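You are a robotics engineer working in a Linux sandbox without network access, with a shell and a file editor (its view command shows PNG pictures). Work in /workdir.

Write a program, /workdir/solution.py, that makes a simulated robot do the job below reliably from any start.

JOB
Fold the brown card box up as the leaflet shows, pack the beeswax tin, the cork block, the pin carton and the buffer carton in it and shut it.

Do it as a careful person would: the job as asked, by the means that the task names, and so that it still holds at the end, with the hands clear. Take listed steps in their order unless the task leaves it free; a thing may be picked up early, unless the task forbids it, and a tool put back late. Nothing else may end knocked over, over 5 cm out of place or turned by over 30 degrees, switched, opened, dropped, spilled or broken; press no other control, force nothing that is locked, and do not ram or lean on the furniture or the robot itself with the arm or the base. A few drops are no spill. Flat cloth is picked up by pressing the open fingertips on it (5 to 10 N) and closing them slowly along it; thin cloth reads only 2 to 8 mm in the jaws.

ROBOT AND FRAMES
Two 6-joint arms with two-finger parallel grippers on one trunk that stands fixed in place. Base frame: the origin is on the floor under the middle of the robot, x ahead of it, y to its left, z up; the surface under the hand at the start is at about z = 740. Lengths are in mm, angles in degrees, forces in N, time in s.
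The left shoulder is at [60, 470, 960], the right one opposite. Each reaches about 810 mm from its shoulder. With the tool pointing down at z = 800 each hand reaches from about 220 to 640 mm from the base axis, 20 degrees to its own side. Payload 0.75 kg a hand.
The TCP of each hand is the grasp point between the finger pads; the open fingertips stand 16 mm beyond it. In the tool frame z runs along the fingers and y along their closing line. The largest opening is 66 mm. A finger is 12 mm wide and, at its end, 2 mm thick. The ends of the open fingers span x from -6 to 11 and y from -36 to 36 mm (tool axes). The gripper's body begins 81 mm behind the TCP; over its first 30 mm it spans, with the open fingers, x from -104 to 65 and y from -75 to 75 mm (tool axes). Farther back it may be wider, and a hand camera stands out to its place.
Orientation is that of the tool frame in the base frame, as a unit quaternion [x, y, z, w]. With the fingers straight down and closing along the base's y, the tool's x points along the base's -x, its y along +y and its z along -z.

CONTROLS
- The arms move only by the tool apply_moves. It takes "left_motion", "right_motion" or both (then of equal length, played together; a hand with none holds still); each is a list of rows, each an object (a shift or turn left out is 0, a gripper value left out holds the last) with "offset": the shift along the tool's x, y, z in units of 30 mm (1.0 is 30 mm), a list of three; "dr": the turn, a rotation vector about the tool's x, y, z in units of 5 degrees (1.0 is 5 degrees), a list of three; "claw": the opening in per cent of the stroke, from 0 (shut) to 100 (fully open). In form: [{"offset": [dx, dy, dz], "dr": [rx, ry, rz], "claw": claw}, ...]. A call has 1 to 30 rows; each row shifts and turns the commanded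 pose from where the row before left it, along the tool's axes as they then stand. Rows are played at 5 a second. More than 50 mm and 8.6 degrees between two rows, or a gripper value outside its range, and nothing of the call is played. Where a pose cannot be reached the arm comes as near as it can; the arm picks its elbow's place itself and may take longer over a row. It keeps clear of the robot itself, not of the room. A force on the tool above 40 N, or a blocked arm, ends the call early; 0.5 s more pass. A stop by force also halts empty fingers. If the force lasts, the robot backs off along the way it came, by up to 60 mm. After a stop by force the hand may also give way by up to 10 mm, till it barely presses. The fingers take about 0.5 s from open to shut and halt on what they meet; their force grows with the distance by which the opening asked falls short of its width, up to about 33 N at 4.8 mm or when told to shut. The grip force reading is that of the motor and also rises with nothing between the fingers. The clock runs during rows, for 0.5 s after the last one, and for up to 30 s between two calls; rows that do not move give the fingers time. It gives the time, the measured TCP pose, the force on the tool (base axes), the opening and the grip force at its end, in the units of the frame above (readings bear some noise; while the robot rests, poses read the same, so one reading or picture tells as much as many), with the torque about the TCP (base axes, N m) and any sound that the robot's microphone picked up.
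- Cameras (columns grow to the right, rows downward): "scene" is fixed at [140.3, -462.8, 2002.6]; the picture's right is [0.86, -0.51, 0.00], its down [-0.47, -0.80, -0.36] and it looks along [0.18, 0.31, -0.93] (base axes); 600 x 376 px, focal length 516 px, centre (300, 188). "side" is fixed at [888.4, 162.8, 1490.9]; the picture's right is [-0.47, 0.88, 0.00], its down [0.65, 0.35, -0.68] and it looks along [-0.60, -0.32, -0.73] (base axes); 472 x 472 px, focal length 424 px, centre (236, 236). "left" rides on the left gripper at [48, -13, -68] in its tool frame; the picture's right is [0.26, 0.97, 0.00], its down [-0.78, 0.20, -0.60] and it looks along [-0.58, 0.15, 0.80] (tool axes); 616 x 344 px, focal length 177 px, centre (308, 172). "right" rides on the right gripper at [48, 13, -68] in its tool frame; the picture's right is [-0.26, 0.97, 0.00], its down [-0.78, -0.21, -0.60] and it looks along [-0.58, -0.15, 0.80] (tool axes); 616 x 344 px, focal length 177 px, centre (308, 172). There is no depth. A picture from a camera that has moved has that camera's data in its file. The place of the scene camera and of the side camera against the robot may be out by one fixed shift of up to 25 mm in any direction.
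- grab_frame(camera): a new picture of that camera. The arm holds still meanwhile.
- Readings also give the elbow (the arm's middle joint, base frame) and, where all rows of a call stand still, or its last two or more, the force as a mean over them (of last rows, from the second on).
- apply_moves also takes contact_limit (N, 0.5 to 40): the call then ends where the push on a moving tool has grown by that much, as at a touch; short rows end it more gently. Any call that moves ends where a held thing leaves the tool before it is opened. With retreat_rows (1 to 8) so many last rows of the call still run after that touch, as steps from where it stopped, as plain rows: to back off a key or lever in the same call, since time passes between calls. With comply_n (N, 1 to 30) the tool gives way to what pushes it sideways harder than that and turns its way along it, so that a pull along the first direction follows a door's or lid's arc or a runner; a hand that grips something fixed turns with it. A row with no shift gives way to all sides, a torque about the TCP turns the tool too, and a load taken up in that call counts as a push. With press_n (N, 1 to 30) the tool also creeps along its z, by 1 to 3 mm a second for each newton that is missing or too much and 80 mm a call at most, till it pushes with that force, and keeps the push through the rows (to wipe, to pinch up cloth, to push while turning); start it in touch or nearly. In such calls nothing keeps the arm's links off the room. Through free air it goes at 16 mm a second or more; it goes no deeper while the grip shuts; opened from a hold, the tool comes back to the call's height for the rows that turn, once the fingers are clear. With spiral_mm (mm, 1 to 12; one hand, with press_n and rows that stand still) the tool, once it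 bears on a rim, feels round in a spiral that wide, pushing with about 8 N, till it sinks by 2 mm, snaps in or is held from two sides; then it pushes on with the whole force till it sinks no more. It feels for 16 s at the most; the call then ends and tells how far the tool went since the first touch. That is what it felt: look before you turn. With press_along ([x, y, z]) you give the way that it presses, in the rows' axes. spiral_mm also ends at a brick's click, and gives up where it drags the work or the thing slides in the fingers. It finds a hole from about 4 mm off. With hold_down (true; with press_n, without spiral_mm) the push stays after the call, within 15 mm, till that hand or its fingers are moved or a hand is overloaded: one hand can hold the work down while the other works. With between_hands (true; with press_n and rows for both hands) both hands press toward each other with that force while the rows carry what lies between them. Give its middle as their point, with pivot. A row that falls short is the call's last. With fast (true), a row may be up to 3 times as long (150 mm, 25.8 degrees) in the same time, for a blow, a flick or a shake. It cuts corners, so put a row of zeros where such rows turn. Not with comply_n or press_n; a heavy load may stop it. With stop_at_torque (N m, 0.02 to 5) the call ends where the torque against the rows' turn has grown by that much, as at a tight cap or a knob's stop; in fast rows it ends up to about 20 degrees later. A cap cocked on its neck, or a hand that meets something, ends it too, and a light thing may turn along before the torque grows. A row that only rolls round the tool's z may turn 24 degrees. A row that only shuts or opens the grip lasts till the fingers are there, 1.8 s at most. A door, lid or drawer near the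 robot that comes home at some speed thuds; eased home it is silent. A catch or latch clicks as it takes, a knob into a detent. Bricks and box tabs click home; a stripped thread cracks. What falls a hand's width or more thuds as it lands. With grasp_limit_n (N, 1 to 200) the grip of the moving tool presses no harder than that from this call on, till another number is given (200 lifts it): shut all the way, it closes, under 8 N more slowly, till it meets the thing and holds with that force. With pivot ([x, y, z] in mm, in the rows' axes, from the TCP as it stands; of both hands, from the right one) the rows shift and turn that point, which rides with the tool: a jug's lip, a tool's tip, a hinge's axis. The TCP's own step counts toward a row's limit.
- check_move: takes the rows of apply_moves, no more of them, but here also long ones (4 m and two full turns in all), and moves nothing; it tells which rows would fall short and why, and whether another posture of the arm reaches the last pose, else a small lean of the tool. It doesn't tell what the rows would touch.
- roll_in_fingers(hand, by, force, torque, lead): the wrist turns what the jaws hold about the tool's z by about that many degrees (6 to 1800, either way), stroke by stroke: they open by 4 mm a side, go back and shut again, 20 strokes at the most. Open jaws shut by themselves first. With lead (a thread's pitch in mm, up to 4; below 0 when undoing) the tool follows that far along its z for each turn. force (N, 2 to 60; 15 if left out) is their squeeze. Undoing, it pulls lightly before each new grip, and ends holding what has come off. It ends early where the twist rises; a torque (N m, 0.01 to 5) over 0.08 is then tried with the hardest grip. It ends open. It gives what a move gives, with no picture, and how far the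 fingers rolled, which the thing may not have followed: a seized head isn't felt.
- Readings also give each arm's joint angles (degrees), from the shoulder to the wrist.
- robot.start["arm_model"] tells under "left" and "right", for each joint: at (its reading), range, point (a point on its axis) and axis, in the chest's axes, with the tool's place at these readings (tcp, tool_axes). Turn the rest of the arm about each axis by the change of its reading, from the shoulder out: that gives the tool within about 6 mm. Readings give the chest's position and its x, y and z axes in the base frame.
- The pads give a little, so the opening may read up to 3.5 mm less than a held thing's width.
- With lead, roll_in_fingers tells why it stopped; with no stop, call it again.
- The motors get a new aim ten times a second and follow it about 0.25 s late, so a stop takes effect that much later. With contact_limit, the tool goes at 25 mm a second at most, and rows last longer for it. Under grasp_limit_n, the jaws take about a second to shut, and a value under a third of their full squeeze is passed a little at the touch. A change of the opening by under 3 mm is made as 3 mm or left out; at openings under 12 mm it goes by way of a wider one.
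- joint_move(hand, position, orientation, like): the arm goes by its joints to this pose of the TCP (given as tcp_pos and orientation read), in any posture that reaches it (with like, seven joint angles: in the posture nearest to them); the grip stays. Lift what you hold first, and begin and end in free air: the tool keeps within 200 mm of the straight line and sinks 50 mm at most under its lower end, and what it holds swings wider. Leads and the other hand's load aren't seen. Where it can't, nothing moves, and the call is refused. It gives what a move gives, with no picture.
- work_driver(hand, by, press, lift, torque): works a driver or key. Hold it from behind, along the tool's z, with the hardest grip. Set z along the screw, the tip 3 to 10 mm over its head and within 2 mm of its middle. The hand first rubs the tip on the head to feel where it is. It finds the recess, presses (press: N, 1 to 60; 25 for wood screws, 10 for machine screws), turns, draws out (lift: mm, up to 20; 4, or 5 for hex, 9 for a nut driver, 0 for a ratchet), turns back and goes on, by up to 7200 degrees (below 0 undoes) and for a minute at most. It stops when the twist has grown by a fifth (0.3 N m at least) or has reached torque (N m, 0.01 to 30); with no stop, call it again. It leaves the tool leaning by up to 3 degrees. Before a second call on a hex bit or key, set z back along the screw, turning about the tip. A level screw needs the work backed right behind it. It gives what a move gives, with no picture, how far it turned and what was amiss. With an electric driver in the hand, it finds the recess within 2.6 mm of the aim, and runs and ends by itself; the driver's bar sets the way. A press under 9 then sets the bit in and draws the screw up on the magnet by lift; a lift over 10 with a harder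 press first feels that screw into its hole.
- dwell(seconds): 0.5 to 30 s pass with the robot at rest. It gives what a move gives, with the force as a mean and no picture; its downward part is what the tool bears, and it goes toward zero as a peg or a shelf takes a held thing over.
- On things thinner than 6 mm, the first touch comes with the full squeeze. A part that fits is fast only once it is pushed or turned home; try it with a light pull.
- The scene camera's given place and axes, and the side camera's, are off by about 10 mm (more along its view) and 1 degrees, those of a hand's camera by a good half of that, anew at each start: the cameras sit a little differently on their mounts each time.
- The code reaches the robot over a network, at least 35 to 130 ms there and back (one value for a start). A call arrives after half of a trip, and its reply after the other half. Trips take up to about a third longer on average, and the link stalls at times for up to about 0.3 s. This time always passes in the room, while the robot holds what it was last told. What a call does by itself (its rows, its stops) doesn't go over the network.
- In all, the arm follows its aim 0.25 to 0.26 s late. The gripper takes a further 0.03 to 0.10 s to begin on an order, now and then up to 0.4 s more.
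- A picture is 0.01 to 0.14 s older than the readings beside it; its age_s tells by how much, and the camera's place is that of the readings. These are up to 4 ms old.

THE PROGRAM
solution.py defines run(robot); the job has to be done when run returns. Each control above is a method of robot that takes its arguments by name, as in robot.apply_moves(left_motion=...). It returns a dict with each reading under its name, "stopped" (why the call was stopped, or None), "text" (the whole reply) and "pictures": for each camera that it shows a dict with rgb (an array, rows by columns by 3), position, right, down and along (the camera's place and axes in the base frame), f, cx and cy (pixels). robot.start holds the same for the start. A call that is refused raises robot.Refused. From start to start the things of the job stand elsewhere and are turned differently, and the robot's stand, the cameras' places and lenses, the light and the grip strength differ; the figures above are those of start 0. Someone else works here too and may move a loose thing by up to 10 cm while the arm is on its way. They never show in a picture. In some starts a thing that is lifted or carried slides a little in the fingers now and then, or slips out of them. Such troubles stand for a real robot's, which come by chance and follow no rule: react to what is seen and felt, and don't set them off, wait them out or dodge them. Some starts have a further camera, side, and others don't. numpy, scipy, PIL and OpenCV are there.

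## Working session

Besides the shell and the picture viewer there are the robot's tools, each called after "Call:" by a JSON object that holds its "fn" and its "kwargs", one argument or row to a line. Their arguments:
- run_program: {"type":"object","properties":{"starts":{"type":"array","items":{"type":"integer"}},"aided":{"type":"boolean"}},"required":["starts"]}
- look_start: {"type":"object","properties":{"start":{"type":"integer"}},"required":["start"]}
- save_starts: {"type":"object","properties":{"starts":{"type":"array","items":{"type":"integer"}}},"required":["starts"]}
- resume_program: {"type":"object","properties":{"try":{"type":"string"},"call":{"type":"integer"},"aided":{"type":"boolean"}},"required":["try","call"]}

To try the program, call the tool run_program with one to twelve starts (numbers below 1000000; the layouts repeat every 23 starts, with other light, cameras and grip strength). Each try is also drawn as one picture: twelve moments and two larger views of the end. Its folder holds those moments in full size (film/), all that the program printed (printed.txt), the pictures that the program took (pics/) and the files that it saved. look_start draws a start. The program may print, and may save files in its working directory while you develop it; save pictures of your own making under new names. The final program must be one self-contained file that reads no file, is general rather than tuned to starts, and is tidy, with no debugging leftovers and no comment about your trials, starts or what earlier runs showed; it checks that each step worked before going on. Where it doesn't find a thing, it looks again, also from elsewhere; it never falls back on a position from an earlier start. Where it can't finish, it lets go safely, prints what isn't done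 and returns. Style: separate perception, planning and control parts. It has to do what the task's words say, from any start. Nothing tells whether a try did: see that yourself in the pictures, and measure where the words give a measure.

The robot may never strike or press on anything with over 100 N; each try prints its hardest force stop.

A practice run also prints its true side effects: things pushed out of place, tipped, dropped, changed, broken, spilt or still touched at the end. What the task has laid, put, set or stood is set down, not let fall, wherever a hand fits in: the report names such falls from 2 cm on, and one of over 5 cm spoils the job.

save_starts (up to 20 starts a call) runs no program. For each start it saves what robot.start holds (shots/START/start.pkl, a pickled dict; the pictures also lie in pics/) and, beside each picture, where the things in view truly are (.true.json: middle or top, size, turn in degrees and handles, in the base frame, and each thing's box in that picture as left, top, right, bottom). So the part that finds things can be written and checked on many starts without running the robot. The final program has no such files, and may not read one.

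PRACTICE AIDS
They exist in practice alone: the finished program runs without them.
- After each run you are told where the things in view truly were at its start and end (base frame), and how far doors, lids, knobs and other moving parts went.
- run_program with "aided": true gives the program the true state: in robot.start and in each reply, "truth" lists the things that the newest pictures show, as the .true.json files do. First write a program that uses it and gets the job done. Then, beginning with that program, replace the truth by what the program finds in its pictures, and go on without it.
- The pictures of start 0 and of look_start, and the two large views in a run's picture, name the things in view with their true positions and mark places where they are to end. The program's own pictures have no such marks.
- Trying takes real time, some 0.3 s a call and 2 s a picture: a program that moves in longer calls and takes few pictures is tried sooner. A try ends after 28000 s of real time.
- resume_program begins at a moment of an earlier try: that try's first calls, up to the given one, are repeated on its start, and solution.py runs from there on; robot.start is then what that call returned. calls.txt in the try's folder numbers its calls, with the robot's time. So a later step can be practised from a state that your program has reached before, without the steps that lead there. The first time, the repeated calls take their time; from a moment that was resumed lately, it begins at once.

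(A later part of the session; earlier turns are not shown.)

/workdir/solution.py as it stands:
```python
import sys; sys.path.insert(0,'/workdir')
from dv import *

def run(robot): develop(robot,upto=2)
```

```bash
cd /workdir; cat src/p6_pack.py src/p7_shut.py src/p8_job.py; cat dv.py; cat S P
```

```text
from p5_fold import *

# ----------------------------------------------------------------------------
# Planning: packing. An item's place is its x, y, heading and the height of its top.
# ----------------------------------------------------------------------------

SLOTS = {"beeswax tin": (3, 62), "cork block": (-10, 1.5), "pin carton": (35, -6), "buffer carton": (-10, -61)}
HOLD = vec(47, 90)          # half the floor that the flap and the wings leave free
HOLD_MIDDLE = vec(6, 0)
GRIP_DEPTH = 12.0           # of the fingertips, under an item's top
GRIP_FORCE = 20
ARC = [(180, 42), (145, 62), (68, 62), (55, 42)]    # an item's height over the floor as it is carried in, by Y
TILTS = 20, 10, 0           # of the fingers along an item: more spares reach, less keeps the wrist bent
LEANS = 0, 6, -6, 12, -12, 18, -18      # across it


def grip(place, tilt, lean=0):
    """The open hand round an item."""
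    return goal_at(place, (tilt / 10, 0, place[3] - TABLE - GRIP_DEPTH + abs(lean) / 4), tool(tilt, lean, EY), STROKE)


def off_stand(goal):
    """How far the gripper's body stays from the robot's stand."""
    corners = goal.tip + BODY @ goal.rot.T
    return np.maximum(*(corners - STAND_EDGE)[:, [0, 2]].T).min()


class Packer(Worker):

    def __init__(self, rig, eyes):
        super().__init__(rig, eyes)
        self.stowed = {}        # outlines, in the frame of the box, of the items that lie well in it
        self.tried = []         # the item, swing and tilt of each grip so far
        self.fallen = set()     # items that have not been set down where they lie

    def item(self, name):
        """An item, the way up that it was last seen."""
        return self.eyes.belief.items[name]

    def in_box(self, name):
        """An item's place in the frame of the box."""
        place, box = self.eyes.belief[name], self.eyes.place
        return vec(*(turn(EZ, -box[2])[:2, :2] @ (place[:2] - box[:2])), place[2] - box[2], place[3] - TABLE)

    def note_if_stowed(self, name):
        """Note an item that has been seen lying in the box, out of the lid's way."""
        x, y, heading, top = self.in_box(name)
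        outline = self.item(name).outline @ turn(EZ, heading)[:2, :2].T + (x, y)
        if top < CARD + self.item(name).height + 6 and (np.abs(outline - HOLD_MIDDLE) < HOLD + (3, 2.5)).all():
            self.stowed[name] = outline

    def slot(self, name):
        """The free spot on the floor that is nearest to an item's usual one."""
        half = self.item(name).outline.max(0)[::-1]

        def cost(spot):
            gaps = [np.maximum(other.min(0) - spot - half, spot - half - other.max(0)).max()
                    for other in self.stowed.values()]
            return sum(max(6.5 - gap, 0) ** 2 for gap in gaps) + 2 * np.linalg.norm(spot - SLOTS[name])
        spots = itertools.product(*(np.arange(m - s, m + s + 0.1, 0.5) for m, s in zip(HOLD_MIDDLE, HOLD - half)))
        return min(map(np.array, spots), key=cost)

    def by_box(self, name):
        return (np.abs(self.in_box(name)[:2]) < (110, 165)).all()

    def over_floor(self, name, spot, height):
        """The place of an item that is some height over a spot on the box's floor."""
        x, y, top = self.goal((*spot, CARD + self.item(name).height + height), np.eye(3)).tip
        return vec(x, y, self.eyes.place[2] - 90 * SIGN[self.item(name).hand], top)

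    def best_grip(self, name):
        """The easiest grip to take an item and set it down, other than those that failed; its swing and its tilt."""
        item, place, laid = self.item(name), self.eyes.belief[name], self.over_floor(name, SLOTS[name], 0)
        arm = self.rig[item.hand]
        offset = place[:2] - arm.chain.points[0][:2]
        outward = laid[2] if self.by_box(name) else np.degrees(np.arctan2(*offset[::-1]))
        heading = outward + (0 if item.round else wrap(place[2] - outward, 180))

        def cost(goal):
            return max(arm.strain(goal), 1.5) + max(18 - arm.wrist_bend(goal), 0) / 6 + max(10 - off_stand(goal), 0) / 6

        laying = {tilt: cost(grip(laid, tilt)) - tilt / 100 for tilt in TILTS}
        grips = []
        for swing, tilt, lean in itertools.product((0, 30, -30, 60, -60) if item.round else (0, 180), TILTS, LEANS):
            goal = grip(vec(*place[:2], heading + swing, place[3]), tilt, lean)
            drawback = abs(lean) / 20 + abs(swing) / 600 + self.tried.count((name, swing, tilt)) / 3
            grips.append((cost(goal) + laying[tilt] + drawback, goal, swing, tilt))
        return min(grips, key=lambda entry: entry[0])[1:]

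    def close_in(self, name):
        """Bring the hand over an item till it has shown twice in one place. Gives the grip and its tilt."""
        eyes, aim = self.eyes, None
        for _ in range(7):
            from_afar = name not in eyes.seen
            eyes.locate(name)
            goal, swing, tilt = self.best_grip(name)
            steady = aim and np.linalg.norm(goal.tip - aim.tip) < 8 and goal.turn_from(aim) < 14
            if from_afar or not steady:
                near = goal.moved(-(58 if self.by_box(name) else 32) * goal.rot[:, 2])
                self.rig.travel({self.item(name).hand: [near.moved(50 * EZ), near]}, straight=True, within=3)
            if steady:
                eyes.seen.discard(name)
                self.tried.append((name, swing, tilt))
                return goal, tilt
            aim = goal
            eyes.spot(name)
        raise Failed(f"the {name} does not stay where it is seen")

    def pick_up(self, name, goal):
        item, rig = self.item(name), self.rig
        hand, gap = item.hand, item.width + 10 if self.by_box(name) else STROKE
        self.eyes.handled.add(name)
        try:
            rig.move({hand: [goal.moved(-back * goal.rot[:, 2]).opened(gap) for back in (24, 0)]},
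                     step=5, contact_limit=13)
        except Failed:
            if rig[hand].tip[2] > goal.tip[2] + 6:
                raise
            goal = rig[hand].goal.moved(3 * EZ)     # the fingertips have met what the item lies on
        self.take_hold({hand: goal.opened(0)}, item.width, grasp_limit_n=GRIP_FORCE)

    def carry(self, name, path, **options):
        arm = self.rig[self.item(name).hand]
        try:
            self.rig.move({arm.hand: path}, carrying=True, **options)
        except Failed:
            self.rig.wait(1.5)      # empty fingers shut meanwhile
            raise
        finally:
            self.eyes.last_places[name] = arm.tip[:2]
            if arm.gap < self.item(name).width - 6:
                arm.trail = []
                self.fallen.add(name)
        if not arm.trail:
            raise Failed(f"the {name} has slipped out")

    def put_in(self, name, tilt):
        """Carry the held item low over the wall, see how it sits in the fingers and set it down."""
        item, rig, eyes = self.item(name), self.rig, self.eyes
        hand, s, slot = item.hand, SIGN[item.hand], self.slot(name)
        carry, place = partial(self.carry, name), partial(self.over_floor, name)

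        def above(spot, height):
            return grip(place(spot, height), tilt).opened(0)

        start, out = rig[hand].goal, s * self.in_box(name)[1]
        carry(start.moved((above(slot, table(out, ARC[::-1])).tip - start.tip) * EZ), step=12)
        arc = [above((slot[0], s * y), height) for y, height in ARC if s * slot[1] < y < out]
        carry(rig[hand].glide(*arc, above(slot, 42), straight=True), step=20)
        rig[hand].learn_sag(again=False)
        carry(above(slot, 32), step=12)
        held, spot, lower = place(slot, 32) + np.insert(rig[hand].tip - rig[hand].goal.tip, 2, 0), slot, 0
        if eyes.confirm(name, held, held=True):
            slid = eyes.belief[name] - held
            spot, lower = slot - slid[:2] @ turn(EZ, eyes.place[2])[:2, :2], -slid[3]
        rig[hand].learn_sag(again=False)
        carry([above(spot, 24 + lower), above(spot, 4 + lower), above(spot, lower).pushing(-2 * EZ)], step=5)
        if rig[hand].tip[2] > rig[hand].goal.tip[2] + 8:
            raise Failed(f"the {name} does not go down to the floor")
        self.let_go([hand], item.width + 6, 30 * EZ)
        rig.move({hand: [above(spot, 65).opened(item.width + 6), above(spot, 70).opened(STROKE)]}, rest=2)
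        if eyes.confirm(name, place(slot, 0)):
            self.note_if_stowed(name)

    def pack(self, name):
        self.eyes.expect()
        goal, tilt = self.close_in(name)
        if name not in self.fallen:
            self.note_if_stowed(name)
        self.fallen.discard(name)
        if name not in self.stowed:
            self.pick_up(name, goal)
            self.put_in(name, tilt)
        self.lift(self.item(name).hand, height=100)
from p6_pack import *

# ----------------------------------------------------------------------------
# Planning: shutting. The lid's slope runs from 0, open and flat, to 180, shut.
# ----------------------------------------------------------------------------

LID_HINGE = BACK_HINGE + WALL * EZ
AJAR = 153      # the slope at which the flap's edge can pass over the front wall
TUCKS = [(AJAR, -42), (151, -38), (155, -39), (149, -35)]       # slopes, and x that the flap is pushed to


class Shutter(Worker):

    def slope(self):
        return self.angle("back wall") + self.angle("lid")

    def on_corner(self, slope, out=0):
        """Shut fingers that lean on the crease between the lid and its flap."""
        s, wall = SIGN[LEADING], min(slope - self.angle("lid"), 90)
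        corner = BACK_HINGE + s * 48 * EY + WALL * ray(wall) + (LID + 1) * ray(slope)
        rot = turn(EX, -s * 10) @ tool(table(slope, [(50, 30), (65, 36), (80, 48), (100, 54)]), 0, EY)
        out += table(slope, [(40, 16), (70, 0)])        # while the flap's edge leads
        newtons = min(table(slope - self.slope(), [(0, 0), (12, 1), (36, 4)]), table(slope, [(120, 4), (150, 2.5)]))
        force = newtons * ray(table(slope, [(55, -150), (78, -116), (115, -98), (160, -95)]))
        return self.goal(corner + rot @ vec(-11.3, 0, 20) + out * EX, rot, 0, force)

    def on_lid(self, slope, down=0, back=0):
        """Shut fingers on the middle of the lid, well out of the other hand's way."""
        s = SIGN[HELPING]
        return self.goal(LID_HINGE + s * 12 * EY + 58 * ray(slope) + 2.5 * ray(slope - 90),
                         turn(EX, -s * 42) @ tool(-20, 0, EY), 0, (-back, 0, -down))

    def before_flap(self, x, z=55, newtons=0):
        """Shut fingers just over the front wall, as a guide for the flap."""
        s = SIGN[LEADING]
        rot = turn(EX, -s * 16) @ tool(14, 0, EY)
        return self.goal(vec(x, s * 6, z) + 5.5 * rot[:, 0], rot, 0, (newtons, 0, 0.4 * newtons))

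    def swing_lid(self):
        """Hold the box by a side and draw the lid over it, till the flap hangs before the front wall."""
        rig, s, start = self.rig, SIGN[HELPING], min(self.slope(), 110)
        side = self.goal((5, s * SIDE_Y, 27), tool(37, 0, EY))
        self.approach({HELPING: side.opened(26).moved(self.along(-24, 0, 80)),
                       LEADING: self.on_corner(start, 12).moved(self.along(-10, 0, 65))})
        self.pinch({HELPING: side}, 26, self.along(-13, 0, 42))
        rig[HELPING].trail = []
        rig.place({LEADING: self.on_corner(start, 12)}, within=6)
        rig.move({LEADING: [self.on_corner(slope) for slope in sweep(start, 116, 5)]}, step=12)
        self.let_go([HELPING], 24, self.along(-28, 0, 36))
        rig.move({HELPING: rig[HELPING].goal.moved(self.along(-22, s * 120, 14))})
        rig.move({LEADING: [self.on_corner(slope) for slope in sweep(116, AJAR - 4, 6)]}, step=8)

    def take_over(self):
        """Hold the lid ajar by its middle, so that the hand at its edge comes free."""
        rig, s = self.rig, SIGN[HELPING]
        rig.travel({HELPING: self.on_lid(AJAR).moved(self.along(0, s * 130, 50))})
        self.eyes.glance({"back wall": 90, "lid": AJAR - 90}, drift=(7, 4, 3))
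        for height in (32, 18, 9, 3):
            rig.place({HELPING: self.on_lid(AJAR).moved(height * EZ)}, within=10)
        rig.move({HELPING: self.on_lid(AJAR, 1.5)})
        hook = rig[LEADING].goal.pushing(0)
        rig.move({LEADING: [hook.moved(20 * EZ), hook.moved(self.along(-50, 0, 32))]}, step=6)
        rig.place({LEADING: self.before_flap(-88, 100)}, within=10)

    def flap_edge(self):
        """The x and z of the flap's free edge."""
        rot, shift = panel_frames({name: self.angle(name) for name in CREASES})["flap"]
        return (rot @ (PANELS["flap"].hinge + FLAP * EX) + shift)[[0, 2]]

    def tuck_flap(self, slope, depth):
        """Bend the flap in over the front wall and lower the lid a little. Tells whether the flap is inside."""
        rig = self.rig
        rig.place({LEADING: [self.before_flap(-88, 70), self.before_flap(-82)]})
        for course in (((-68, 1, slope, 2), (-56, 3, slope, 3), (depth, 5, slope, 3.5)),
                       ((depth, 5, 161, 4), (depth - 4, 4, 165, 4.5), (-56, 2, 168, 4.5))):
            rig.move({LEADING: [self.before_flap(x, newtons=push) for x, push, _, _ in course],
                      HELPING: [self.on_lid(t, down, 0.6 * push) for _, push, t, down in course]}, step=3, rest=2)
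        rig.move({LEADING: self.before_flap(-82, 62), HELPING: self.on_lid(168, 3)}, step=6)
        outcomes = (87, 88, 90), (88, 80, 95), (86, 76, 85), (89, 79, 60)   # deep in, in, on and outside the wall
        self.eyes.glance(*(dict(zip(("back wall", "lid", "flap"), angles)) for angles in outcomes), drift=(8, 4, 3))
        x, z = self.flap_edge()
        return x > -60 and z < 44

    def press_home(self):
        """Press harder and harder till the lid is level."""
        arm = self.rig[HELPING]
        for newtons in (2, 3.5, 5, 6.5, 8, 10, 12, 15):
            self.rig.move({HELPING: self.on_lid(180, newtons)}, step=3, rest=1)
            if arm.tip[2] < arm.goal.tip[2] + 1:
                break
        self.rig.wait(SETTING_TIME)

    def shut(self):
        rig = self.rig
        self.eyes.expect({"back wall": 88, "lid": 93, "flap": 87}, {"back wall": 90, "lid": 75, "flap": 62},
                         {"back wall": 54, "lid": 47, "flap": 58}, drift=(8, 6, 4))
        self.swing_lid()
        self.take_over()
        for (slope, depth), (then, _) in itertools.pairwise(TUCKS + TUCKS[:1]):
            if self.tuck_flap(slope, depth):
                self.press_home()
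                break
            rig.move({LEADING: self.before_flap(-90, 62),
                      HELPING: [self.on_lid(then - 5), self.on_lid(then, 1.5)]}, step=4)
        rig.move({LEADING: self.before_flap(-88, 62).moved(self.along(0, SIGN[LEADING] * 130, 20))})
        away = [self.on_lid(180).moved(self.along(0, SIGN[HELPING] * y, z)) for y, z in ((0, 35), (125, 75))]
        rig.move({HELPING: away})
from p7_shut import *

# ----------------------------------------------------------------------------
# The job
# ----------------------------------------------------------------------------


@dataclass
class Step:
    name: str
    action: callable
    done: callable = None       # tells from the belief whether it has worked
    x: float = None             # how far from the robot the box has to be for it
    leeway: float = 1.0         # in that place
    tries: int = 3
    root: str = None            # the panel that the box has to rest on for it


class Job:
    def __init__(self, robot):
        self.rig = Rig(robot)
        self.eyes = Lookout(self.rig)
        self.folder, self.packer, self.shutter = (kind(self.rig, self.eyes) for kind in (Folder, Packer, Shutter))
        self.room, self.site = None, USUAL_SITE

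    def get_ready(self):
        self.room = Room(self.eyes.first_look())
        self.site = self.room.site()

    def bring_to(self, x, leeway):
        """Move the box to its site, at some distance from the robot."""
        site = vec(x, *self.site[1:])
        for slack, newtons in ((1.0, 6.5), (1.1, 7), (1.3, 8), (1.6, 10), (1.8, 12), (2.0, 0)):
            near = (np.abs(self.eyes.place - site) < leeway * slack * vec(8, 12, 4.5)).all()
            if near and overreach(self.eyes.place) < 10 * leeway * slack:
                return
            if newtons:
                way = self.room.way(self.eyes.place, site)
                sides_up = min(self.eyes.angle(hand + " side") for hand in HANDS) > 70
                self.perform(partial(self.folder.drag, way) if sides_up else partial(self.folder.slide, way, newtons))
        raise Failed("the box does not slide to its site")

    def lay_out(self, step):
        """Get the box where a step needs it, and on the right panel."""
        for _ in range(4):
            self.bring_to(step.x, step.leeway)
            if step.root in (None, self.eyes.belief.root):
                return
            self.perform(partial(self.folder.set_on, step.root))
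        raise Failed(f"the box does not stay on its {step.root}")

    def perform(self, action):
        """Do something to the box, get clear of it if that goes wrong, and see what has come of it."""
        try:
            action()
        except Failed as trouble:
            print("Interrupted:", trouble)
            self.folder.get_clear()
            self.eyes.survey(troubled=True)
        else:
            self.eyes.survey()

    def steps(self):
        """The steps in the leaflet's order."""
        eyes, folder, packer, angle = self.eyes, self.folder, self.packer, self.eyes.angle

        def folded(crease, least):
            return lambda: angle(crease) > least

        def bend():
            return angle("wall top") + angle("inner wall")

        yield Step("find the blank", self.get_ready)
        yield Step("calibrate", eyes.calibrate, x=self.site[0])
        for hand in HANDS:
            yield Step(f"fold the {hand} side up", partial(folder.fold_up, hand, hand + " side", 0, 150),
                       folded(hand + " side", 81), self.site[0])
        for hand in HANDS:
            yield Step(f"fold the {hand} front ear in", partial(folder.fold_ear, hand, "front", 146),
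                       folded(hand + " front ear", 68), 341)
        yield Step("fold the front wall up", folder.raise_front_wall, folded("front wall", 35), 338)
        yield Step("bend the wall top", folder.bend_wall_top, lambda: bend() > 35, 354)
        yield Step("roll the inner wall in", folder.roll_inner_wall,
                   lambda: eyes.belief.latched and self.rig.clicks, 354)
        for hand in HANDS:
            yield Step(f"fold the {hand} back ear in", partial(folder.fold_ear, hand, "back", 148),
                       folded(hand + " back ear", 70), 329)
        yield Step("fold the back wall up", folder.raise_back_wall, folded("back wall", 35), 332)
        for hand in HANDS:
            yield Step(f"fold the {hand} wing in", partial(folder.fold_up, hand, hand + " wing", 174, 155),
                       folded(hand + " wing", 90), 255, root="lid")
        yield Step("fold the flap", folder.fold_flap, folded("flap", 45), 282, root="base")
        for name in ITEMS:
            yield Step(f"pack the {name}", partial(packer.pack, name), lambda: name in packer.stowed,
                       344, 2 if packer.stowed else 1, tries=6, root="base")
        yield Step("shut the lid", self.shutter.shut, lambda: self.shutter.slope() > 174, 344, 2.5)

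    def attempt(self, step):
        for tries in itertools.count():
            if step.done() if step.done else tries:
                return
            if tries == step.tries:
                raise Failed(f"could not {step.name}")
            if step.x:
                self.lay_out(step)
            self.perform(step.action) if step.done else step.action()


def run(robot):
    job = Job(robot)
    steps = job.steps()
    for step in steps:
        try:
            job.attempt(step)
        except (Failed, robot.Refused, np.linalg.LinAlgError) as trouble:
            job.folder.get_clear()
            print(f"Stopped: {trouble}.")
            print("Not done:", "; ".join(left.name for left in (step, *steps)))
            return
        print("Done:", step.name)
    print("The box is folded, packed and shut.")
"""development harness: logs every call"""
import sys,pickle,os,inspect,glob,traceback,time
sys.path.insert(0,'/workdir/src')
from p8_job import *
np.set_printoptions(precision=1,suppress=True,linewidth=200)
SHORT={'left side':'LS','right side':'RS','left front ear':'LFE','right front ear':'RFE','left back ear':'LBE','right back ear':'RBE','front wall':'FW','wall top':'WT','inner wall':'IW','back wall':'BW','lid':'LID','flap':'FLAP','left wing':'LW','right wing':'RW'}
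TN={n:'brown card box '+n.replace(' wing',' lid wing').replace('flap','lid flap') for n in CREASES}
_log=open('log.txt','w')
def log(*a):
    _log.write(' '.join(str(x) for x in a)+'\n'); _log.flush()
def f(v,n=0): return '('+','.join('%.*f'%(n,x) for x in v).replace('-0,','0,')+')'
def trueplace(T):
    b=T.get('brown card box')
    if not b: return None
    if b['tilt']>20 and TN['back wall'] in T:
        t=T[TN['back wall']]; y=-unit(vec(*t['axis'][:2],0)); x=np.cross(y,EZ); return vec(*(vec(*t['pivot'][:2])-61.5*x[:2]),np.degrees(np.arctan2(x[1],x[0])))
    return vec(*b['centre'][:2],wrap(b['yaw']+90,180))
DROPS={}
class Spy:
    def __init__(s,robot,n0=0):
        s.r=robot; s.start=dict(robot.start); s.Refused=robot.Refused; s.n=n0; s.T={}; s.job=None; s.old={}; s.npic=0
        if 'arm_model' not in s.start: s.start['arm_model']=pickle.load(open('/workdir/shots/0/start.pkl','rb'))['arm_model']
        s.upd(s.start)
    def upd(s,r): s.T.update({t['name']:t for t in r.get('truth',[])})
    def state(s):
        new={}; b=s.T.get('brown card box')
        if b: new['box']='%.0f,%.0f,%.0f'%tuple(trueplace(s.T))+('/t%g'%b['tilt'] if b['tilt'] else '')
        for k,v in SHORT.items():
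            if TN[k] in s.T: new[v]=round(s.T[TN[k]]['now'])
        for k in ITEMS:
            if k in s.T: t=s.T[k]; new[k.split()[0]]='%g,%g,%g/y%g'%(*t['centre'],t['yaw'])+('/t%g'%t['tilt'] if t['tilt'] else '')
        ch={k:v for k,v in new.items() if (abs(s.old.get(k,0)-v)>1 if isinstance(v,int) else s.old.get(k)!=v)}
        s.old.update(ch); return ' '.join('%s=%s'%kv for kv in ch.items())
    def __getattr__(s,name):
        fn=getattr(s.r,name)
        def call(**kw):
            fr=[x for x in inspect.stack(0) if re.search('p[4-8]_',x.filename)]; tag='%s:%d'%(fr[0].function[:9],fr[0].lineno) if fr else ''
            drop=None
            if name=='apply_moves' and fr and fr[0].function=='carry':
                item=fr[0].frame.f_locals['name']; opt=fr[0].frame.f_locals['options']
                if DROPS.get(item) and opt.get('step')==DROPS[item][0][0]: drop=DROPS[item].pop(0)[1]
            try:
                if drop is None: r=fn(**kw)
                else:
                    k=[k for k in kw if k.endswith('motion')][0]; rows=kw[k][:max(1,int(len(kw[k])*drop))]
                    r=fn(**{k:rows}); r=fn(**{k:[{'claw':100}]*3}); r=dict(fn(**{k:[{'claw':0}]})); s.n+=2
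                    r['stopped']='the held thing left the tool'; r['text']+='\nstopped in row %d'%len(rows); log('  PRINT DROP',item,drop)
            except s.Refused as e: log('REFUSED',tag,str(e)[:150]); raise
            s.n+=1; s.upd(r); o='#%d %s'%(s.n,tag)
            open('text.txt','a').write('#%d %s\n'%(s.n,r['text']))
            if name=='grab_frame': o+=' pic '+kw['camera']
            else:
                pl=s.job.eyes.place; B=turn(EZ,-pl[2]); c=vec(pl[0],pl[1],740)
                for h in HANDS:
                    if h+'_motion' in kw or kw.get('hand')==h:
                        a=copy.copy(s.job.rig[h]); a.read(r)
                        o+=' %s%s e%s P%s%s'%(h[0].upper(),f(B@(a.tip-c),1),f(B@(a.tip-a.goal.tip),1),f(B@a.push),'' if a.gap>64.5 or a.gap<.5 else ' w%.1f'%a.gap)
                o+=' '+' '.join(l for l in r['text'].split('\n') if l and not l.startswith(('left_','right_','left joints','right joints','time','chest','stops so','stopped')))[:200]
            log(o,'|',s.state(),(r['stopped'] or '')[:160])
            return r
        return call
def develop(robot,resume=None,upto=None,extra=None,drops={},before={}):
    """resume=(run folder prefix, call number)"""
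    DROPS.update(drops); spy=Spy(robot,resume[1] if resume else 0); job=Job(spy); spy.job=job; snaps={}; first=0; fits=[]
    if resume:
        first,arms,eyes,rest,T=pickle.loads(pickle.load(open(glob.glob('/workdir/runs/%s*/snap.pkl'%resume[0])[0],'rb'))[resume[1]])
        job.rig.arms=arms; vars(job.eyes).update(eyes); job.eyes.belief.items=ITEMS; job.packer.stowed=rest.pop('stowed',{}); vars(job).update(rest); spy.T={**T,**spy.T}; job.rig.take(robot.start)
    accept=Lookout.accept; shot=Rig.shot; shots=[]
    def shot2(self,camera):
        x=shot(self,camera); g=x.given; shots.append(dict(n=spy.n,cam=camera,q=x.q,T=dict(spy.T),pic=dict(rgb=g.rgb,position=g.position,right=g.axes[:,0],down=g.axes[:,1],along=g.axes[:,2],f=g.f,cx=g.centre[0]+.5,cy=g.centre[1]+.5))); return x
    def accept2(self,fit):
        accept(self,fit); b=self.belief; tp=trueplace(spy.T)
        log('  '+{'glance':'gl','survey':'FIT'}.get(sys._getframe(1).f_code.co_name,'fit')+' %.0f %.2f %.0f'%(fit.worth,*fit.match.support()),b.root,f(b['box']),'' if tp is None else 'off'+f(b['box']-tp,1),' '.join('%s=%.0f(%+.0f)'%(v,b[k][0],b[k][0]-spy.T.get(TN[k],{}).get('now',0)) for k,v in SHORT.items() if (abs(b[k][0])>4 or abs(spy.T.get(TN[k],{}).get('now',0))>4) and not (b.latched and k in LATCHED) and not set(ITEMS)&set(fit.match.parts)),
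            ' '.join('%s %.2f/%.0f %s'%(k.split()[0],*fit.match.support([k]),f(b[k]-np.r_[spy.T[k]['centre'][:2],b[k][2]-wrap(b[k][2]-spy.T[k]['yaw'],180),spy.T[k]['centre'][2]+9],1)) for k in ITEMS if k in fit.match.parts and k in spy.T))
        fits.append((spy.n,b.shifted()))
    import p8_job; p8_job.print=lambda *a:log('  PRINT',*[str(x)[:150] for x in a])
    Lookout.accept=accept2; Rig.shot=shot2; t0=time.time()
    try:
        for i,step in enumerate(job.steps()):
            if i<first: continue
            snaps[spy.n]=pickle.dumps((i,job.rig.arms,{k:v for k,v in vars(job.eyes).items() if k!='rig'},{k:v for k,v in vars(job).items() if k not in('rig','eyes') and not isinstance(v,Worker)}|{'stowed':job.packer.stowed},spy.T))
            log('==',i,step.name,'@',spy.n,'t=%.0f real=%.0f'%(job.rig.reading['time'],time.time()-t0),f(job.site) if i==1 else '')
            if upto is not None and i>=upto: break
            if i in before: before[i](job)
            try: job.attempt(step)
            except Failed as e:
                if not drops: raise
                log('== FAILED',e)
        else: log('== DONE @',spy.n)
        if extra: extra(job)
    except Failed as e: log('== FAILED',e)
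    except Exception: log('== CRASH',traceback.format_exc())
    finally: pickle.dump(snaps,open('snap.pkl','wb')); pickle.dump((shots,fits),open('shots.pkl','wb'))
#!/bin/bash
# summary of all starts of a run
for d in /workdir/runs/$1*; do echo "##### $(basename $d)"; grep -h "${2:-^==\|FIT\|REFUSED\|PRINT\|reach}" $d/log.txt | cut -c1-${3:-220}; done
#!/bin/bash
# P RUN : short packing log
cut -c1-${2:-170} runs/$1*/log.txt | grep -v "get_clear\|let_go\|lift:\|hover:\|hand_shot\|  FIT\|  gl \| pic \|approach\|pinch\|drag" | sed 's/base ([^)]*) off([^)]*)//; s/ P([^)]*)//' | awk '/locate:/{n++;next} {if(n)printf "[%d looks] ",n; n=0; print}'
```

```bash
cd /workdir; ./R ""; cat solution.py
```

```text
import sys; sys.path.insert(0,'/workdir')
from dv import *

def run(robot): develop(robot,)
```

Call:
{"fn": "run_program", "kwargs": {
  "starts": [595196,551272,488175,830688,136800,323691,227448,89170,141940,981229,362843],
  "aided": true
}}

```text
start 595196: the program ran to its end; ended at 1238 s after 455 calls; force stops 0; side effects: none; picture: runs/110_start595196/film.png
truly, at the start (base frame, mm): brown card box middle [389.0, 21.0, 741.0], turned -96.0 degrees; beeswax tin middle [581.0, 278.0, 758.0], turned -77.0 degrees; brown card box inside top [391.0, 20.0, 743.0], turned -96.0 degrees; cork block middle [500.0, 260.0, 758.0], turned -69.0 degrees; pin carton middle [426.0, -344.0, 758.0], turned 138.0 degrees; buffer carton middle [477.0, -278.0, 758.0], turned 149.0 degrees; brown card box right side middle [376.0, -107.0, 741.0], turned to 0.0 degrees (shut 90.0, open 0.0); brown card box right back ear middle [459.0, -115.0, 741.0], turned to 0.0 degrees (shut 90.0, open 0.0); brown card box right front ear middle [291.0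, -98.0, 741.0], turned to -0.0 degrees (shut 90.0, open 0.0); brown card box left front ear middle [317.0, 157.0, 741.0], turned to -0.0 degrees (shut 90.0, open 0.0); brown card box left side middle [402.0, 148.0, 741.0], turned to 0.0 degrees (shut 90.0, open 0.0); brown card box right lid wing middle [540.0, -113.0, 741.0], turned to 0.0 degrees (shut 90.0, open 0.0); brown card box front wall middle [307.0, 29.0, 741.0], turned to -0.0 degrees (shut 90.0, open 0.0); brown card box wall top middle [282.0, 32.0, 741.0], turned to -0.0 degrees (shut 90.0, open 0.0); brown card box inner wall middle [258.0, 34.0, 741.0], turned to -0.0 degrees (shut 90.0, open 0.0); spare goods board middle [455.0, -306.0, 744.0], turned 143.0 degrees
truly, at the end (base frame, mm): brown card box middle [348.0, -43.0, 741.0], turned -88.0 degrees; beeswax tin middle [347.0, 23.0, 752.0], turned -147.0 degrees; brown card box inside top [350.0, -43.0, 743.0], turned -88.0 degrees; cork block middle [334.0, -36.0, 752.0], turned -90.0 degrees; buffer carton middle [339.0, -105.0, 752.0], turned -89.0 degrees; brown card box right lid wing middle [356.0, -143.0, 766.0], turned to 97.5 degrees (shut 90.0, open 0.0); brown card box right side middle [351.0, -150.0, 763.0], turned to 89.7 degrees (shut 90.0, open 0.0); brown card box left lid wing middle [350.0, 57.0, 766.0], turned to 97.2 degrees (shut 90.0, open 0.0); brown card box left side middle [345.0, 63.0, 763.0], turned to 89.7 degrees (shut 90.0, open 0.0); brown card box right back ear middle [409.0, -123.0, 763.0], turned to 89.3 degrees (shut 90.0, open 0.0); brown card box left back ear middle [404.0, 41.0, 763.0], turned to 89.3 degrees (shut 90.0, open 0.0); brown card box right front ear middle [292.0, -124.0, 763.0],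 turned to 89.5 degrees (shut 90.0, open 0.0); brown card box left front ear middle [287.0, 35.0, 763.0], turned to 89.5 degrees (shut 90.0, open 0.0); brown card box lid middle [355.0, -43.0, 782.0], turned to 95.3 degrees (shut 90.0, open 0.0); brown card box wall top middle [289.0, -45.0, 785.0], turned to 81.7 degrees (shut 90.0, open 0.0); brown card box back wall middle [410.0, -41.0, 763.0], turned to 87.3 degrees (shut 90.0, open 0.0)
truly, parts that move: brown card box right side turns from 90 (shut) to 0 (open) degrees: 0 at the start, 0 to 151.5 on the way, 89.7 at the end; brown card box right back ear turns from 90 (shut) to 0 (open) degrees: 0 at the start, -48.7 to 148.2 on the way, 89.3 at the end; brown card box right front ear turns from 90 (shut) to 0 (open) degrees: -0 at the start, -48.7 to 145.9 on the way, 89.5 at the end; brown card box left front ear turns from 90 (shut) to 0 (open) degrees: -0 at the start, -52.9 to 146.2 on the way, 89.5 at the end; brown card box left side turns from 90 (shut) to 0 (open) degrees: 0 at the start, 0 to 152.7 on the way, 89.7 at the end; brown card box right lid wing turns from 90 (shut) to 0 (open) degrees: 0 at the start, 0 to 164.2 on the way, 97.5 at the end; brown card box front wall turns from 90 (shut) to 0 (open) degrees: -0 at the start, -0 to 90.7 on the way, 89.4 at the end; brown card box wall top turns from 90 (shut) to 0 (open) degrees: -0 at the start, -0 to 98.2 on the way, 81.7 at the end

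start 551272: the program ran to its end; ended at 1202 s after 428 calls; force stops 0; side effects: none; picture: runs/110_start551272/film.png
truly, at the start (base frame, mm): brown card box middle [290.0, 7.0, 741.0], turned -103.0 degrees; beeswax tin middle [427.0, 248.0, 758.0], turned -124.0 degrees; brown card box inside top [292.0, 6.0, 743.0], turned -103.0 degrees; cork block middle [358.0, 295.0, 758.0], turned -116.0 degrees; pin carton middle [461.0, -275.0, 758.0], turned -110.0 degrees; buffer carton middle [381.0, -253.0, 758.0], turned -99.0 degrees; brown card box left side middle [319.0, 132.0, 741.0], turned to 0.0 degrees (shut 90.0, open 0.0); brown card box left back ear middle [400.0, 112.0, 741.0], turned to 0.0 degrees (shut 90.0, open 0.0); brown card box right back ear middle [341.0, -137.0, 741.0], turned to 0.0 degrees (shut 90.0, open 0.0); brown card box right lid wing middle [423.0, -145.0, 741.0], turned to 0.0 degrees (shut 90.0, open 0.0); spare goods board middle [415.0, -263.0, 744.0], turned -105.0 degrees; brown card box left front ear middle [236.0, 151.0, 741.0], turned to -0.0 degrees (shut 90.0, open 0.0); brown card box back wall middle [371.0, -12.0, 741.0], turned to -0.0 degrees (shut 90.0, open 0.0); brown card box right side middle [261.0, -118.0, 741.0], turned to 0.0 degrees (shut 90.0, open 0.0); brown card box left lid wing middle [477.0, 84.0, 741.0], turned to 0.0 degrees (shut 90.0, open 0.0); brown card box front wall middle [209.0, 26.0, 741.0], turned to -0.0 degrees (shut 90.0, open 0.0)
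truly, at the end (base frame, mm): brown card box middle [344.0, -18.0, 741.0], turned -89.0 degrees; beeswax tin middle [347.0, 49.0, 752.0], turned 147.0 degrees; brown card box inside top [346.0, -18.0, 743.0], turned -89.0 degrees; cork block middle [329.0, -11.0, 752.0], turned -92.0 degrees; pin carton middle [381.0, -25.0, 752.0], turned -89.0 degrees; buffer carton middle [333.0, -80.0, 752.0], turned -90.0 degrees; brown card box right lid wing middle [351.0, -118.0, 766.0], turned to 97.9 degrees (shut 90.0, open 0.0); brown card box right side middle [346.0, -125.0, 763.0], turned to 89.7 degrees (shut 90.0, open 0.0); brown card box left lid wing middle [348.0, 81.0, 766.0], turned to 99.1 degrees (shut 90.0, open 0.0); brown card box left side middle [342.0, 88.0, 763.0], turned to 89.7 degrees (shut 90.0, open 0.0); brown card box right back ear middle [404.0, -99.0, 763.0], turned to 89.3 degrees (shut 90.0, open 0.0); brown card box left back ear middle [401.0, 65.0, 763.0], turned to 89.3 degrees (shut 90.0, open 0.0); brown card box right front ear middle [287.0, -99.0, 763.0], turned to 89.5 degrees (shut 90.0, open 0.0); brown card box left front ear middle [284.0, 60.0, 763.0], turned to 89.5 degrees (shut 90.0, open 0.0); brown card box lid middle [351.0, -18.0, 782.0], turned to 95.4 degrees (shut 90.0, open 0.0); spare goods board middle [415.0, -262.0, 744.0], turned -105.0 degrees
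truly, parts that move: brown card box left side turns from 90 (shut) to 0 (open) degrees: 0 at the start, 0 to 149.6 on the way, 89.7 at the end; brown card box left back ear turns from 90 (shut) to 0 (open) degrees: 0 at the start, -41.6 to 147.9 on the way, 89.3 at the end; brown card box right back ear turns from 90 (shut) to 0 (open) degrees: 0 at the start, -40 to 146.4 on the way, 89.3 at the end; brown card box right lid wing turns from 90 (shut) to 0 (open) degrees: 0 at the start, 0 to 164.5 on the way, 97.9 at the end; brown card box left front ear turns from 90 (shut) to 0 (open) degrees: -0 at the start, -41.7 to 145.7 on the way, 89.5 at the end; brown card box back wall turns from 90 (shut) to 0 (open) degrees: -0 at the start, -0.2 to 91.8 on the way, 87.3 at the end; brown card box right side turns from 90 (shut) to 0 (open) degrees: 0 at the start, 0 to 149.2 on the way, 89.7 at the end; brown card box left lid wing turns from 90 (shut) to 0 (open) degrees: 0 at the start, 0 to 166.3 on the way, 99.1 at the end

start 488175: the program ran to its end; ended at 1228 s after 460 calls; force stops 0; side effects: none; picture: runs/110_start488175/film.png
truly, at the start (base frame, mm): brown card box middle [328.0, -99.0, 741.0], turned -83.0 degrees; beeswax tin middle [407.0, 185.0, 758.0], turned -88.0 degrees; brown card box inside top [329.0, -99.0, 743.0], turned -83.0 degrees; cork block middle [324.0, 183.0, 758.0], turned -80.0 degrees; pin carton middle [322.0, -381.0, 758.0], turned 95.0 degrees; buffer carton middle [404.0, -366.0, 758.0], turned 106.0 degrees; brown card box left side middle [313.0, 29.0, 741.0], turned to 0.0 degrees (shut 90.0, open 0.0); brown card box left front ear middle [228.0, 19.0, 741.0], turned to -0.0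 degrees (shut 90.0, open 0.0); brown card box left back ear middle [395.0, 38.0, 741.0], turned to 0.0 degrees (shut 90.0, open 0.0); spare goods board middle [369.0, -373.0, 744.0], turned 100.0 degrees; finish goods board middle [359.0, 184.0, 744.0], turned -88.0 degrees; brown card box front wall middle [245.0, -108.0, 741.0], turned to -0.0 degrees (shut 90.0, open 0.0); brown card box wall top middle [220.0, -111.0, 741.0], turned to -0.0 degrees (shut 90.0, open 0.0); brown card box left lid wing middle [477.0, 37.0, 741.0], turned to 0.0 degrees (shut 90.0, open 0.0); brown card box back wall middle [410.0, -89.0, 741.0], turned to -0.0 degrees (shut 90.0, open 0.0); brown card box inner wall middle [196.0, -114.0, 741.0], turned to -0.0 degrees (shut 90.0, open 0.0)
truly, at the end (base frame, mm): brown card box middle [350.0, -48.0, 741.0], turned -89.0 degrees; beeswax tin middle [350.0, 16.0, 752.0], turned -169.0 degrees; brown card box inside top [352.0, -48.0, 743.0], turned -89.0 degrees; cork block middle [333.0, -41.0, 752.0], turned -97.0 degrees; pin carton middle [383.0, -57.0, 752.0], turned 90.0 degrees; buffer carton middle [340.0, -108.0, 752.0], turned 91.0 degrees; brown card box right lid wing middle [357.0, -147.0, 766.0], turned to 100.1 degrees (shut 90.0, open 0.0); brown card box right side middle [351.0, -155.0, 763.0], turned to 89.7 degrees (shut 90.0, open 0.0); brown card box left lid wing middle [354.0, 51.0, 766.0], turned to 99.2 degrees (shut 90.0, open 0.0); brown card box left side middle [349.0, 58.0, 763.0], turned to 89.7 degrees (shut 90.0, open 0.0); brown card box right back ear middle [410.0, -130.0, 763.0], turned to 89.3 degrees (shut 90.0, open 0.0); brown card box left back ear middle [407.0, 35.0, 763.0], turned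 to 89.3 degrees (shut 90.0, open 0.0); brown card box right front ear middle [293.0, -128.0, 763.0], turned to 89.5 degrees (shut 90.0, open 0.0); brown card box left front ear middle [291.0, 30.0, 763.0], turned to 89.5 degrees (shut 90.0, open 0.0); brown card box lid middle [357.0, -48.0, 782.0], turned to 95.5 degrees (shut 90.0, open 0.0); finish goods board middle [359.0, 184.0, 744.0], turned -88.0 degrees
truly, parts that move: brown card box left side turns from 90 (shut) to 0 (open) degrees: 0 at the start, 0 to 146.1 on the way, 89.7 at the end; brown card box left front ear turns from 90 (shut) to 0 (open) degrees: -0 at the start, -27.9 to 145.2 on the way, 89.5 at the end; brown card box left back ear turns from 90 (shut) to 0 (open) degrees: 0 at the start, -27.9 to 141.9 on the way, 89.3 at the end; brown card box front wall turns from 90 (shut) to 0 (open) degrees: -0 at the start, -0 to 90.7 on the way, 89.3 at the end; brown card box wall top turns from 90 (shut) to 0 (open) degrees: -0 at the start, -0 to 98 on the way, 86 at the end; brown card box left lid wing turns from 90 (shut) to 0 (open) degrees: 0 at the start, 0 to 166.6 on the way, 99.2 at the end; brown card box back wall turns from 90 (shut) to 0 (open) degrees: -0 at the start, -0.1 to 91.8 on the way, 87.3 at the end; brown card box inner wall turns from 90 (shut) to 0 (open) degrees: -0 at the start, -0 to 109.7 on the way, 93.1 at the end

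start 830688: the program ran to its end; ended at 1234 s after 461 calls; force stops 0; side effects: none; picture: runs/110_start830688/film.png
truly, at the start (base frame, mm): brown card box middle [342.0, 4.0, 741.0], turned -64.0 degrees; beeswax tin middle [394.0, 274.0, 758.0], turned 144.0 degrees; brown card box inside top [343.0, 5.0, 743.0], turned -64.0 degrees; cork block middle [443.0, 341.0, 758.0], turned 152.0 degrees; pin carton middle [351.0, -255.0, 758.0], turned -44.0 degrees; buffer carton middle [299.0, -320.0, 758.0], turned -33.0 degrees; brown card box right side middle [398.0, -111.0, 741.0], turned to 0.0 degrees (shut 90.0, open 0.0); brown card box right front ear middle [321.0, -148.0, 741.0], turned to -0.0 degrees (shut 90.0, open 0.0); brown card box left side middle [285.0, 119.0, 741.0], turned to 0.0 degrees (shut 90.0, open 0.0); brown card box left back ear middle [360.0, 155.0, 741.0], turned to 0.0 degrees (shut 90.0, open 0.0); spare goods board middle [321.0, -293.0, 744.0], turned -39.0 degrees; brown card box right back ear middle [472.0, -75.0, 741.0], turned to 0.0 degrees (shut 90.0, open 0.0); brown card box back wall middle [416.0, 40.0, 741.0], turned to -0.0 degrees (shut 90.0, open 0.0); brown card box left lid wing middle [437.0, 182.0, 741.0], turned to 0.0 degrees (shut 90.0, open 0.0); brown card box left front ear middle [209.0, 82.0, 741.0], turned to -0.0 degrees (shut 90.0, open 0.0); brown card box lid middle [487.0, 75.0, 741.0], turned to -0.0 degrees (shut 90.0, open 0.0)
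truly, at the end (base frame, mm): brown card box middle [351.0, -15.0, 741.0], turned -85.0 degrees; beeswax tin middle [348.0, 48.0, 752.0], turned 59.0 degrees; brown card box inside top [353.0, -15.0, 743.0], turned -85.0 degrees; cork block middle [335.0, -10.0, 752.0], turned 93.0 degrees; pin carton middle [386.0, -20.0, 752.0], turned 95.0 degrees; buffer carton middle [346.0, -75.0, 752.0], turned 95.0 degrees; brown card box right lid wing middle [364.0, -113.0, 767.0], turned to 98.8 degrees (shut 90.0, open 0.0); brown card box right side middle [360.0, -121.0, 763.0], turned to 89.5 degrees (shut 90.0, open 0.0); brown card box left lid wing middle [347.0, 85.0, 767.0], turned to 98.1 degrees (shut 90.0, open 0.0); brown card box left side middle [342.0, 92.0, 763.0], turned to 89.5 degrees (shut 90.0, open 0.0); brown card box left back ear middle [402.0, 72.0, 763.0], turned to 89.3 degrees (shut 90.0, open 0.0); brown card box right back ear middle [416.0, -92.0, 763.0], turned to 89.3 degrees (shut 90.0, open 0.0); brown card box right front ear middle [300.0, -99.0, 763.0], turned to 89.5 degrees (shut 90.0, open 0.0); brown card box left front ear middle [286.0, 60.0, 763.0], turned to 89.5 degrees (shut 90.0, open 0.0); brown card box lid middle [358.0, -14.0, 782.0], turned to 94.7 degrees (shut 90.0, open 0.0); brown card box wall top middle [293.0, -20.0, 785.0], turned to 81.4 degrees (shut 90.0, open 0.0)
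truly, parts that move: brown card box right side turns from 90 (shut) to 0 (open) degrees: 0 at the start, 0 to 148 on the way, 89.5 at the end; brown card box right front ear turns from 90 (shut) to 0 (open) degrees: -0 at the start, -34.9 to 144.7 on the way, 89.5 at the end; brown card box left side turns from 90 (shut) to 0 (open) degrees: 0 at the start, 0 to 149.4 on the way, 89.5 at the end; brown card box left back ear turns from 90 (shut) to 0 (open) degrees: 0 at the start, -40.5 to 146.5 on the way, 89.3 at the end; brown card box right back ear turns from 90 (shut) to 0 (open) degrees: 0 at the start, -34.8 to 144.4 on the way, 89.3 at the end; brown card box back wall turns from 90 (shut) to 0 (open) degrees: -0 at the start, -0.2 to 92.1 on the way, 87.2 at the end; brown card box left lid wing turns from 90 (shut) to 0 (open) degrees: 0 at the start, 0 to 164.8 on the way, 98.1 at the end; brown card box left front ear turns from 90 (shut) to 0 (open) degrees: -0 at the start, -40.5 to 146.8 on the way, 89.5 at the end

start 136800: the program ran to its end; ended at 1231 s after 448 calls; force stops 0; side effects: none; picture: runs/110_start136800/film.png
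truly, at the start (base frame, mm): brown card box middle [401.0, 5.0, 741.0], turned -92.0 degrees; beeswax tin middle [466.0, 332.0, 758.0], turned 50.0 degrees; brown card box inside top [403.0, 5.0, 743.0], turned -92.0 degrees; cork block middle [530.0, 278.0, 758.0], turned 58.0 degrees; pin carton middle [435.0, -262.0, 758.0], turned 54.0 degrees; buffer carton middle [507.0, -305.0, 758.0], turned 65.0 degrees; brown card box right side middle [397.0, -123.0, 741.0], turned to 0.0 degrees (shut 90.0, open 0.0); brown card box right front ear middle [311.0, -120.0, 741.0], turned to -0.0 degrees (shut 90.0, open 0.0); brown card box right back ear middle [479.0, -126.0, 741.0], turned to 0.0 degrees (shut 90.0, open 0.0); spare goods board middle [477.0, -287.0, 744.0], turned 59.0 degrees; brown card box left front ear middle [321.0, 136.0, 741.0], turned to -0.0 degrees (shut 90.0, open 0.0); brown card box right lid wing middle [561.0, -119.0, 741.0], turned to 0.0 degrees (shut 90.0, open 0.0); brown card box left side middle [406.0, 133.0, 741.0], turned to 0.0 degrees (shut 90.0, open 0.0); brown card box front wall middle [318.0, 8.0, 741.0], turned to -0.0 degrees (shut 90.0, open 0.0); brown card box back wall middle [484.0, 2.0, 741.0], turned to -0.0 degrees (shut 90.0, open 0.0); brown card box wall top middle [293.0, 9.0, 741.0], turned to -0.0 degrees (shut 90.0, open 0.0)
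truly, at the end (base frame, mm): brown card box middle [359.0, -21.0, 741.0], turned -86.0 degrees; beeswax tin middle [355.0, 43.0, 752.0], turned -48.0 degrees; brown card box inside top [361.0, -21.0, 743.0], turned -86.0 degrees; cork block middle [345.0, -16.0, 752.0], turned -90.0 degrees; pin carton middle [396.0, -28.0, 752.0], turned 93.0 degrees; buffer carton middle [350.0, -84.0, 752.0], turned 93.0 degrees; brown card box right lid wing middle [370.0, -121.0, 766.0], turned to 97.6 degrees (shut 90.0, open 0.0); brown card box right side middle [366.0, -128.0, 763.0], turned to 89.7 degrees (shut 90.0, open 0.0); brown card box left lid wing middle [358.0, 79.0, 766.0], turned to 97.1 degrees (shut 90.0, open 0.0); brown card box left side middle [352.0, 85.0, 763.0], turned to 89.7 degrees (shut 90.0, open 0.0); brown card box left back ear middle [412.0, 65.0, 763.0], turned to 89.3 degrees (shut 90.0, open 0.0); brown card box right back ear middle [422.0, -100.0, 763.0], turned to 89.3 degrees (shut 90.0, open 0.0); brown card box right front ear middle [306.0, -104.0, 763.0], turned to 89.5 degrees (shut 90.0, open 0.0); brown card box left front ear middle [296.0, 54.0, 763.0], turned to 89.5 degrees (shut 90.0, open 0.0); brown card box lid middle [366.0, -21.0, 782.0], turned to 95.5 degrees (shut 90.0, open 0.0); brown card box wall top middle [300.0, -25.0, 785.0], turned to 84.8 degrees (shut 90.0, open 0.0)
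truly, parts that move: brown card box right side turns from 90 (shut) to 0 (open) degrees: 0 at the start, 0 to 150.3 on the way, 89.7 at the end; brown card box right front ear turns from 90 (shut) to 0 (open) degrees: -0 at the start, -44.2 to 145.6 on the way, 89.5 at the end; brown card box right back ear turns from 90 (shut) to 0 (open) degrees: 0 at the start, -44.1 to 147.4 on the way, 89.3 at the end; brown card box left front ear turns from 90 (shut) to 0 (open) degrees: -0 at the start, -27.4 to 146 on the way, 89.5 at the end; brown card box right lid wing turns from 90 (shut) to 0 (open) degrees: 0 at the start, 0 to 164 on the way, 97.6 at the end; brown card box left side turns from 90 (shut) to 0 (open) degrees: 0 at the start, 0 to 145.8 on the way, 89.7 at the end; brown card box front wall turns from 90 (shut) to 0 (open) degrees: -0 at the start, -0 to 90.7 on the way, 89.3 at the end; brown card box back wall turns from 90 (shut) to 0 (open) degrees: -0 at the start, -0.3 to 91.7 on the way, 87.3 at the end

start 323691: the program ran to its end; ended at 1389 s after 557 calls; force stops 0; side effects: none; picture: runs/110_start323691/film.png
truly, at the start (base frame, mm): brown card box middle [367.0, -39.0, 741.0], turned -112.0 degrees; beeswax tin middle [404.0, 274.0, 758.0], turned 63.0 degrees; brown card box inside top [368.0, -40.0, 743.0], turned -112.0 degrees; cork block middle [478.0, 236.0, 758.0], turned 71.0 degrees; pin carton middle [390.0, -289.0, 758.0], turned -49.0 degrees; buffer carton middle [332.0, -349.0, 758.0], turned -38.0 degrees; brown card box right side middle [319.0, -158.0, 741.0], turned to 0.0 degrees (shut 90.0, open 0.0); brown card box left front ear middle [334.0, 111.0, 741.0], turned to -0.0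 degrees (shut 90.0, open 0.0); brown card box left side middle [414.0, 80.0, 741.0], turned to 0.0 degrees (shut 90.0, open 0.0); brown card box right front ear middle [240.0, -127.0, 741.0], turned to -0.0 degrees (shut 90.0, open 0.0); brown card box right back ear middle [396.0, -188.0, 741.0], turned to 0.0 degrees (shut 90.0, open 0.0); brown card box front wall middle [289.0, -8.0, 741.0], turned to -0.0 degrees (shut 90.0, open 0.0); brown card box wall top middle [266.0, 1.0, 741.0], turned to -0.0 degrees (shut 90.0, open 0.0); brown card box inner wall middle [243.0, 10.0, 741.0], turned to -0.0 degrees (shut 90.0, open 0.0); brown card box back wall middle [444.0, -70.0, 741.0], turned to -0.0 degrees (shut 90.0, open 0.0); brown card box left back ear middle [490.0, 49.0, 741.0], turned to 0.0 degrees (shut 90.0, open 0.0)
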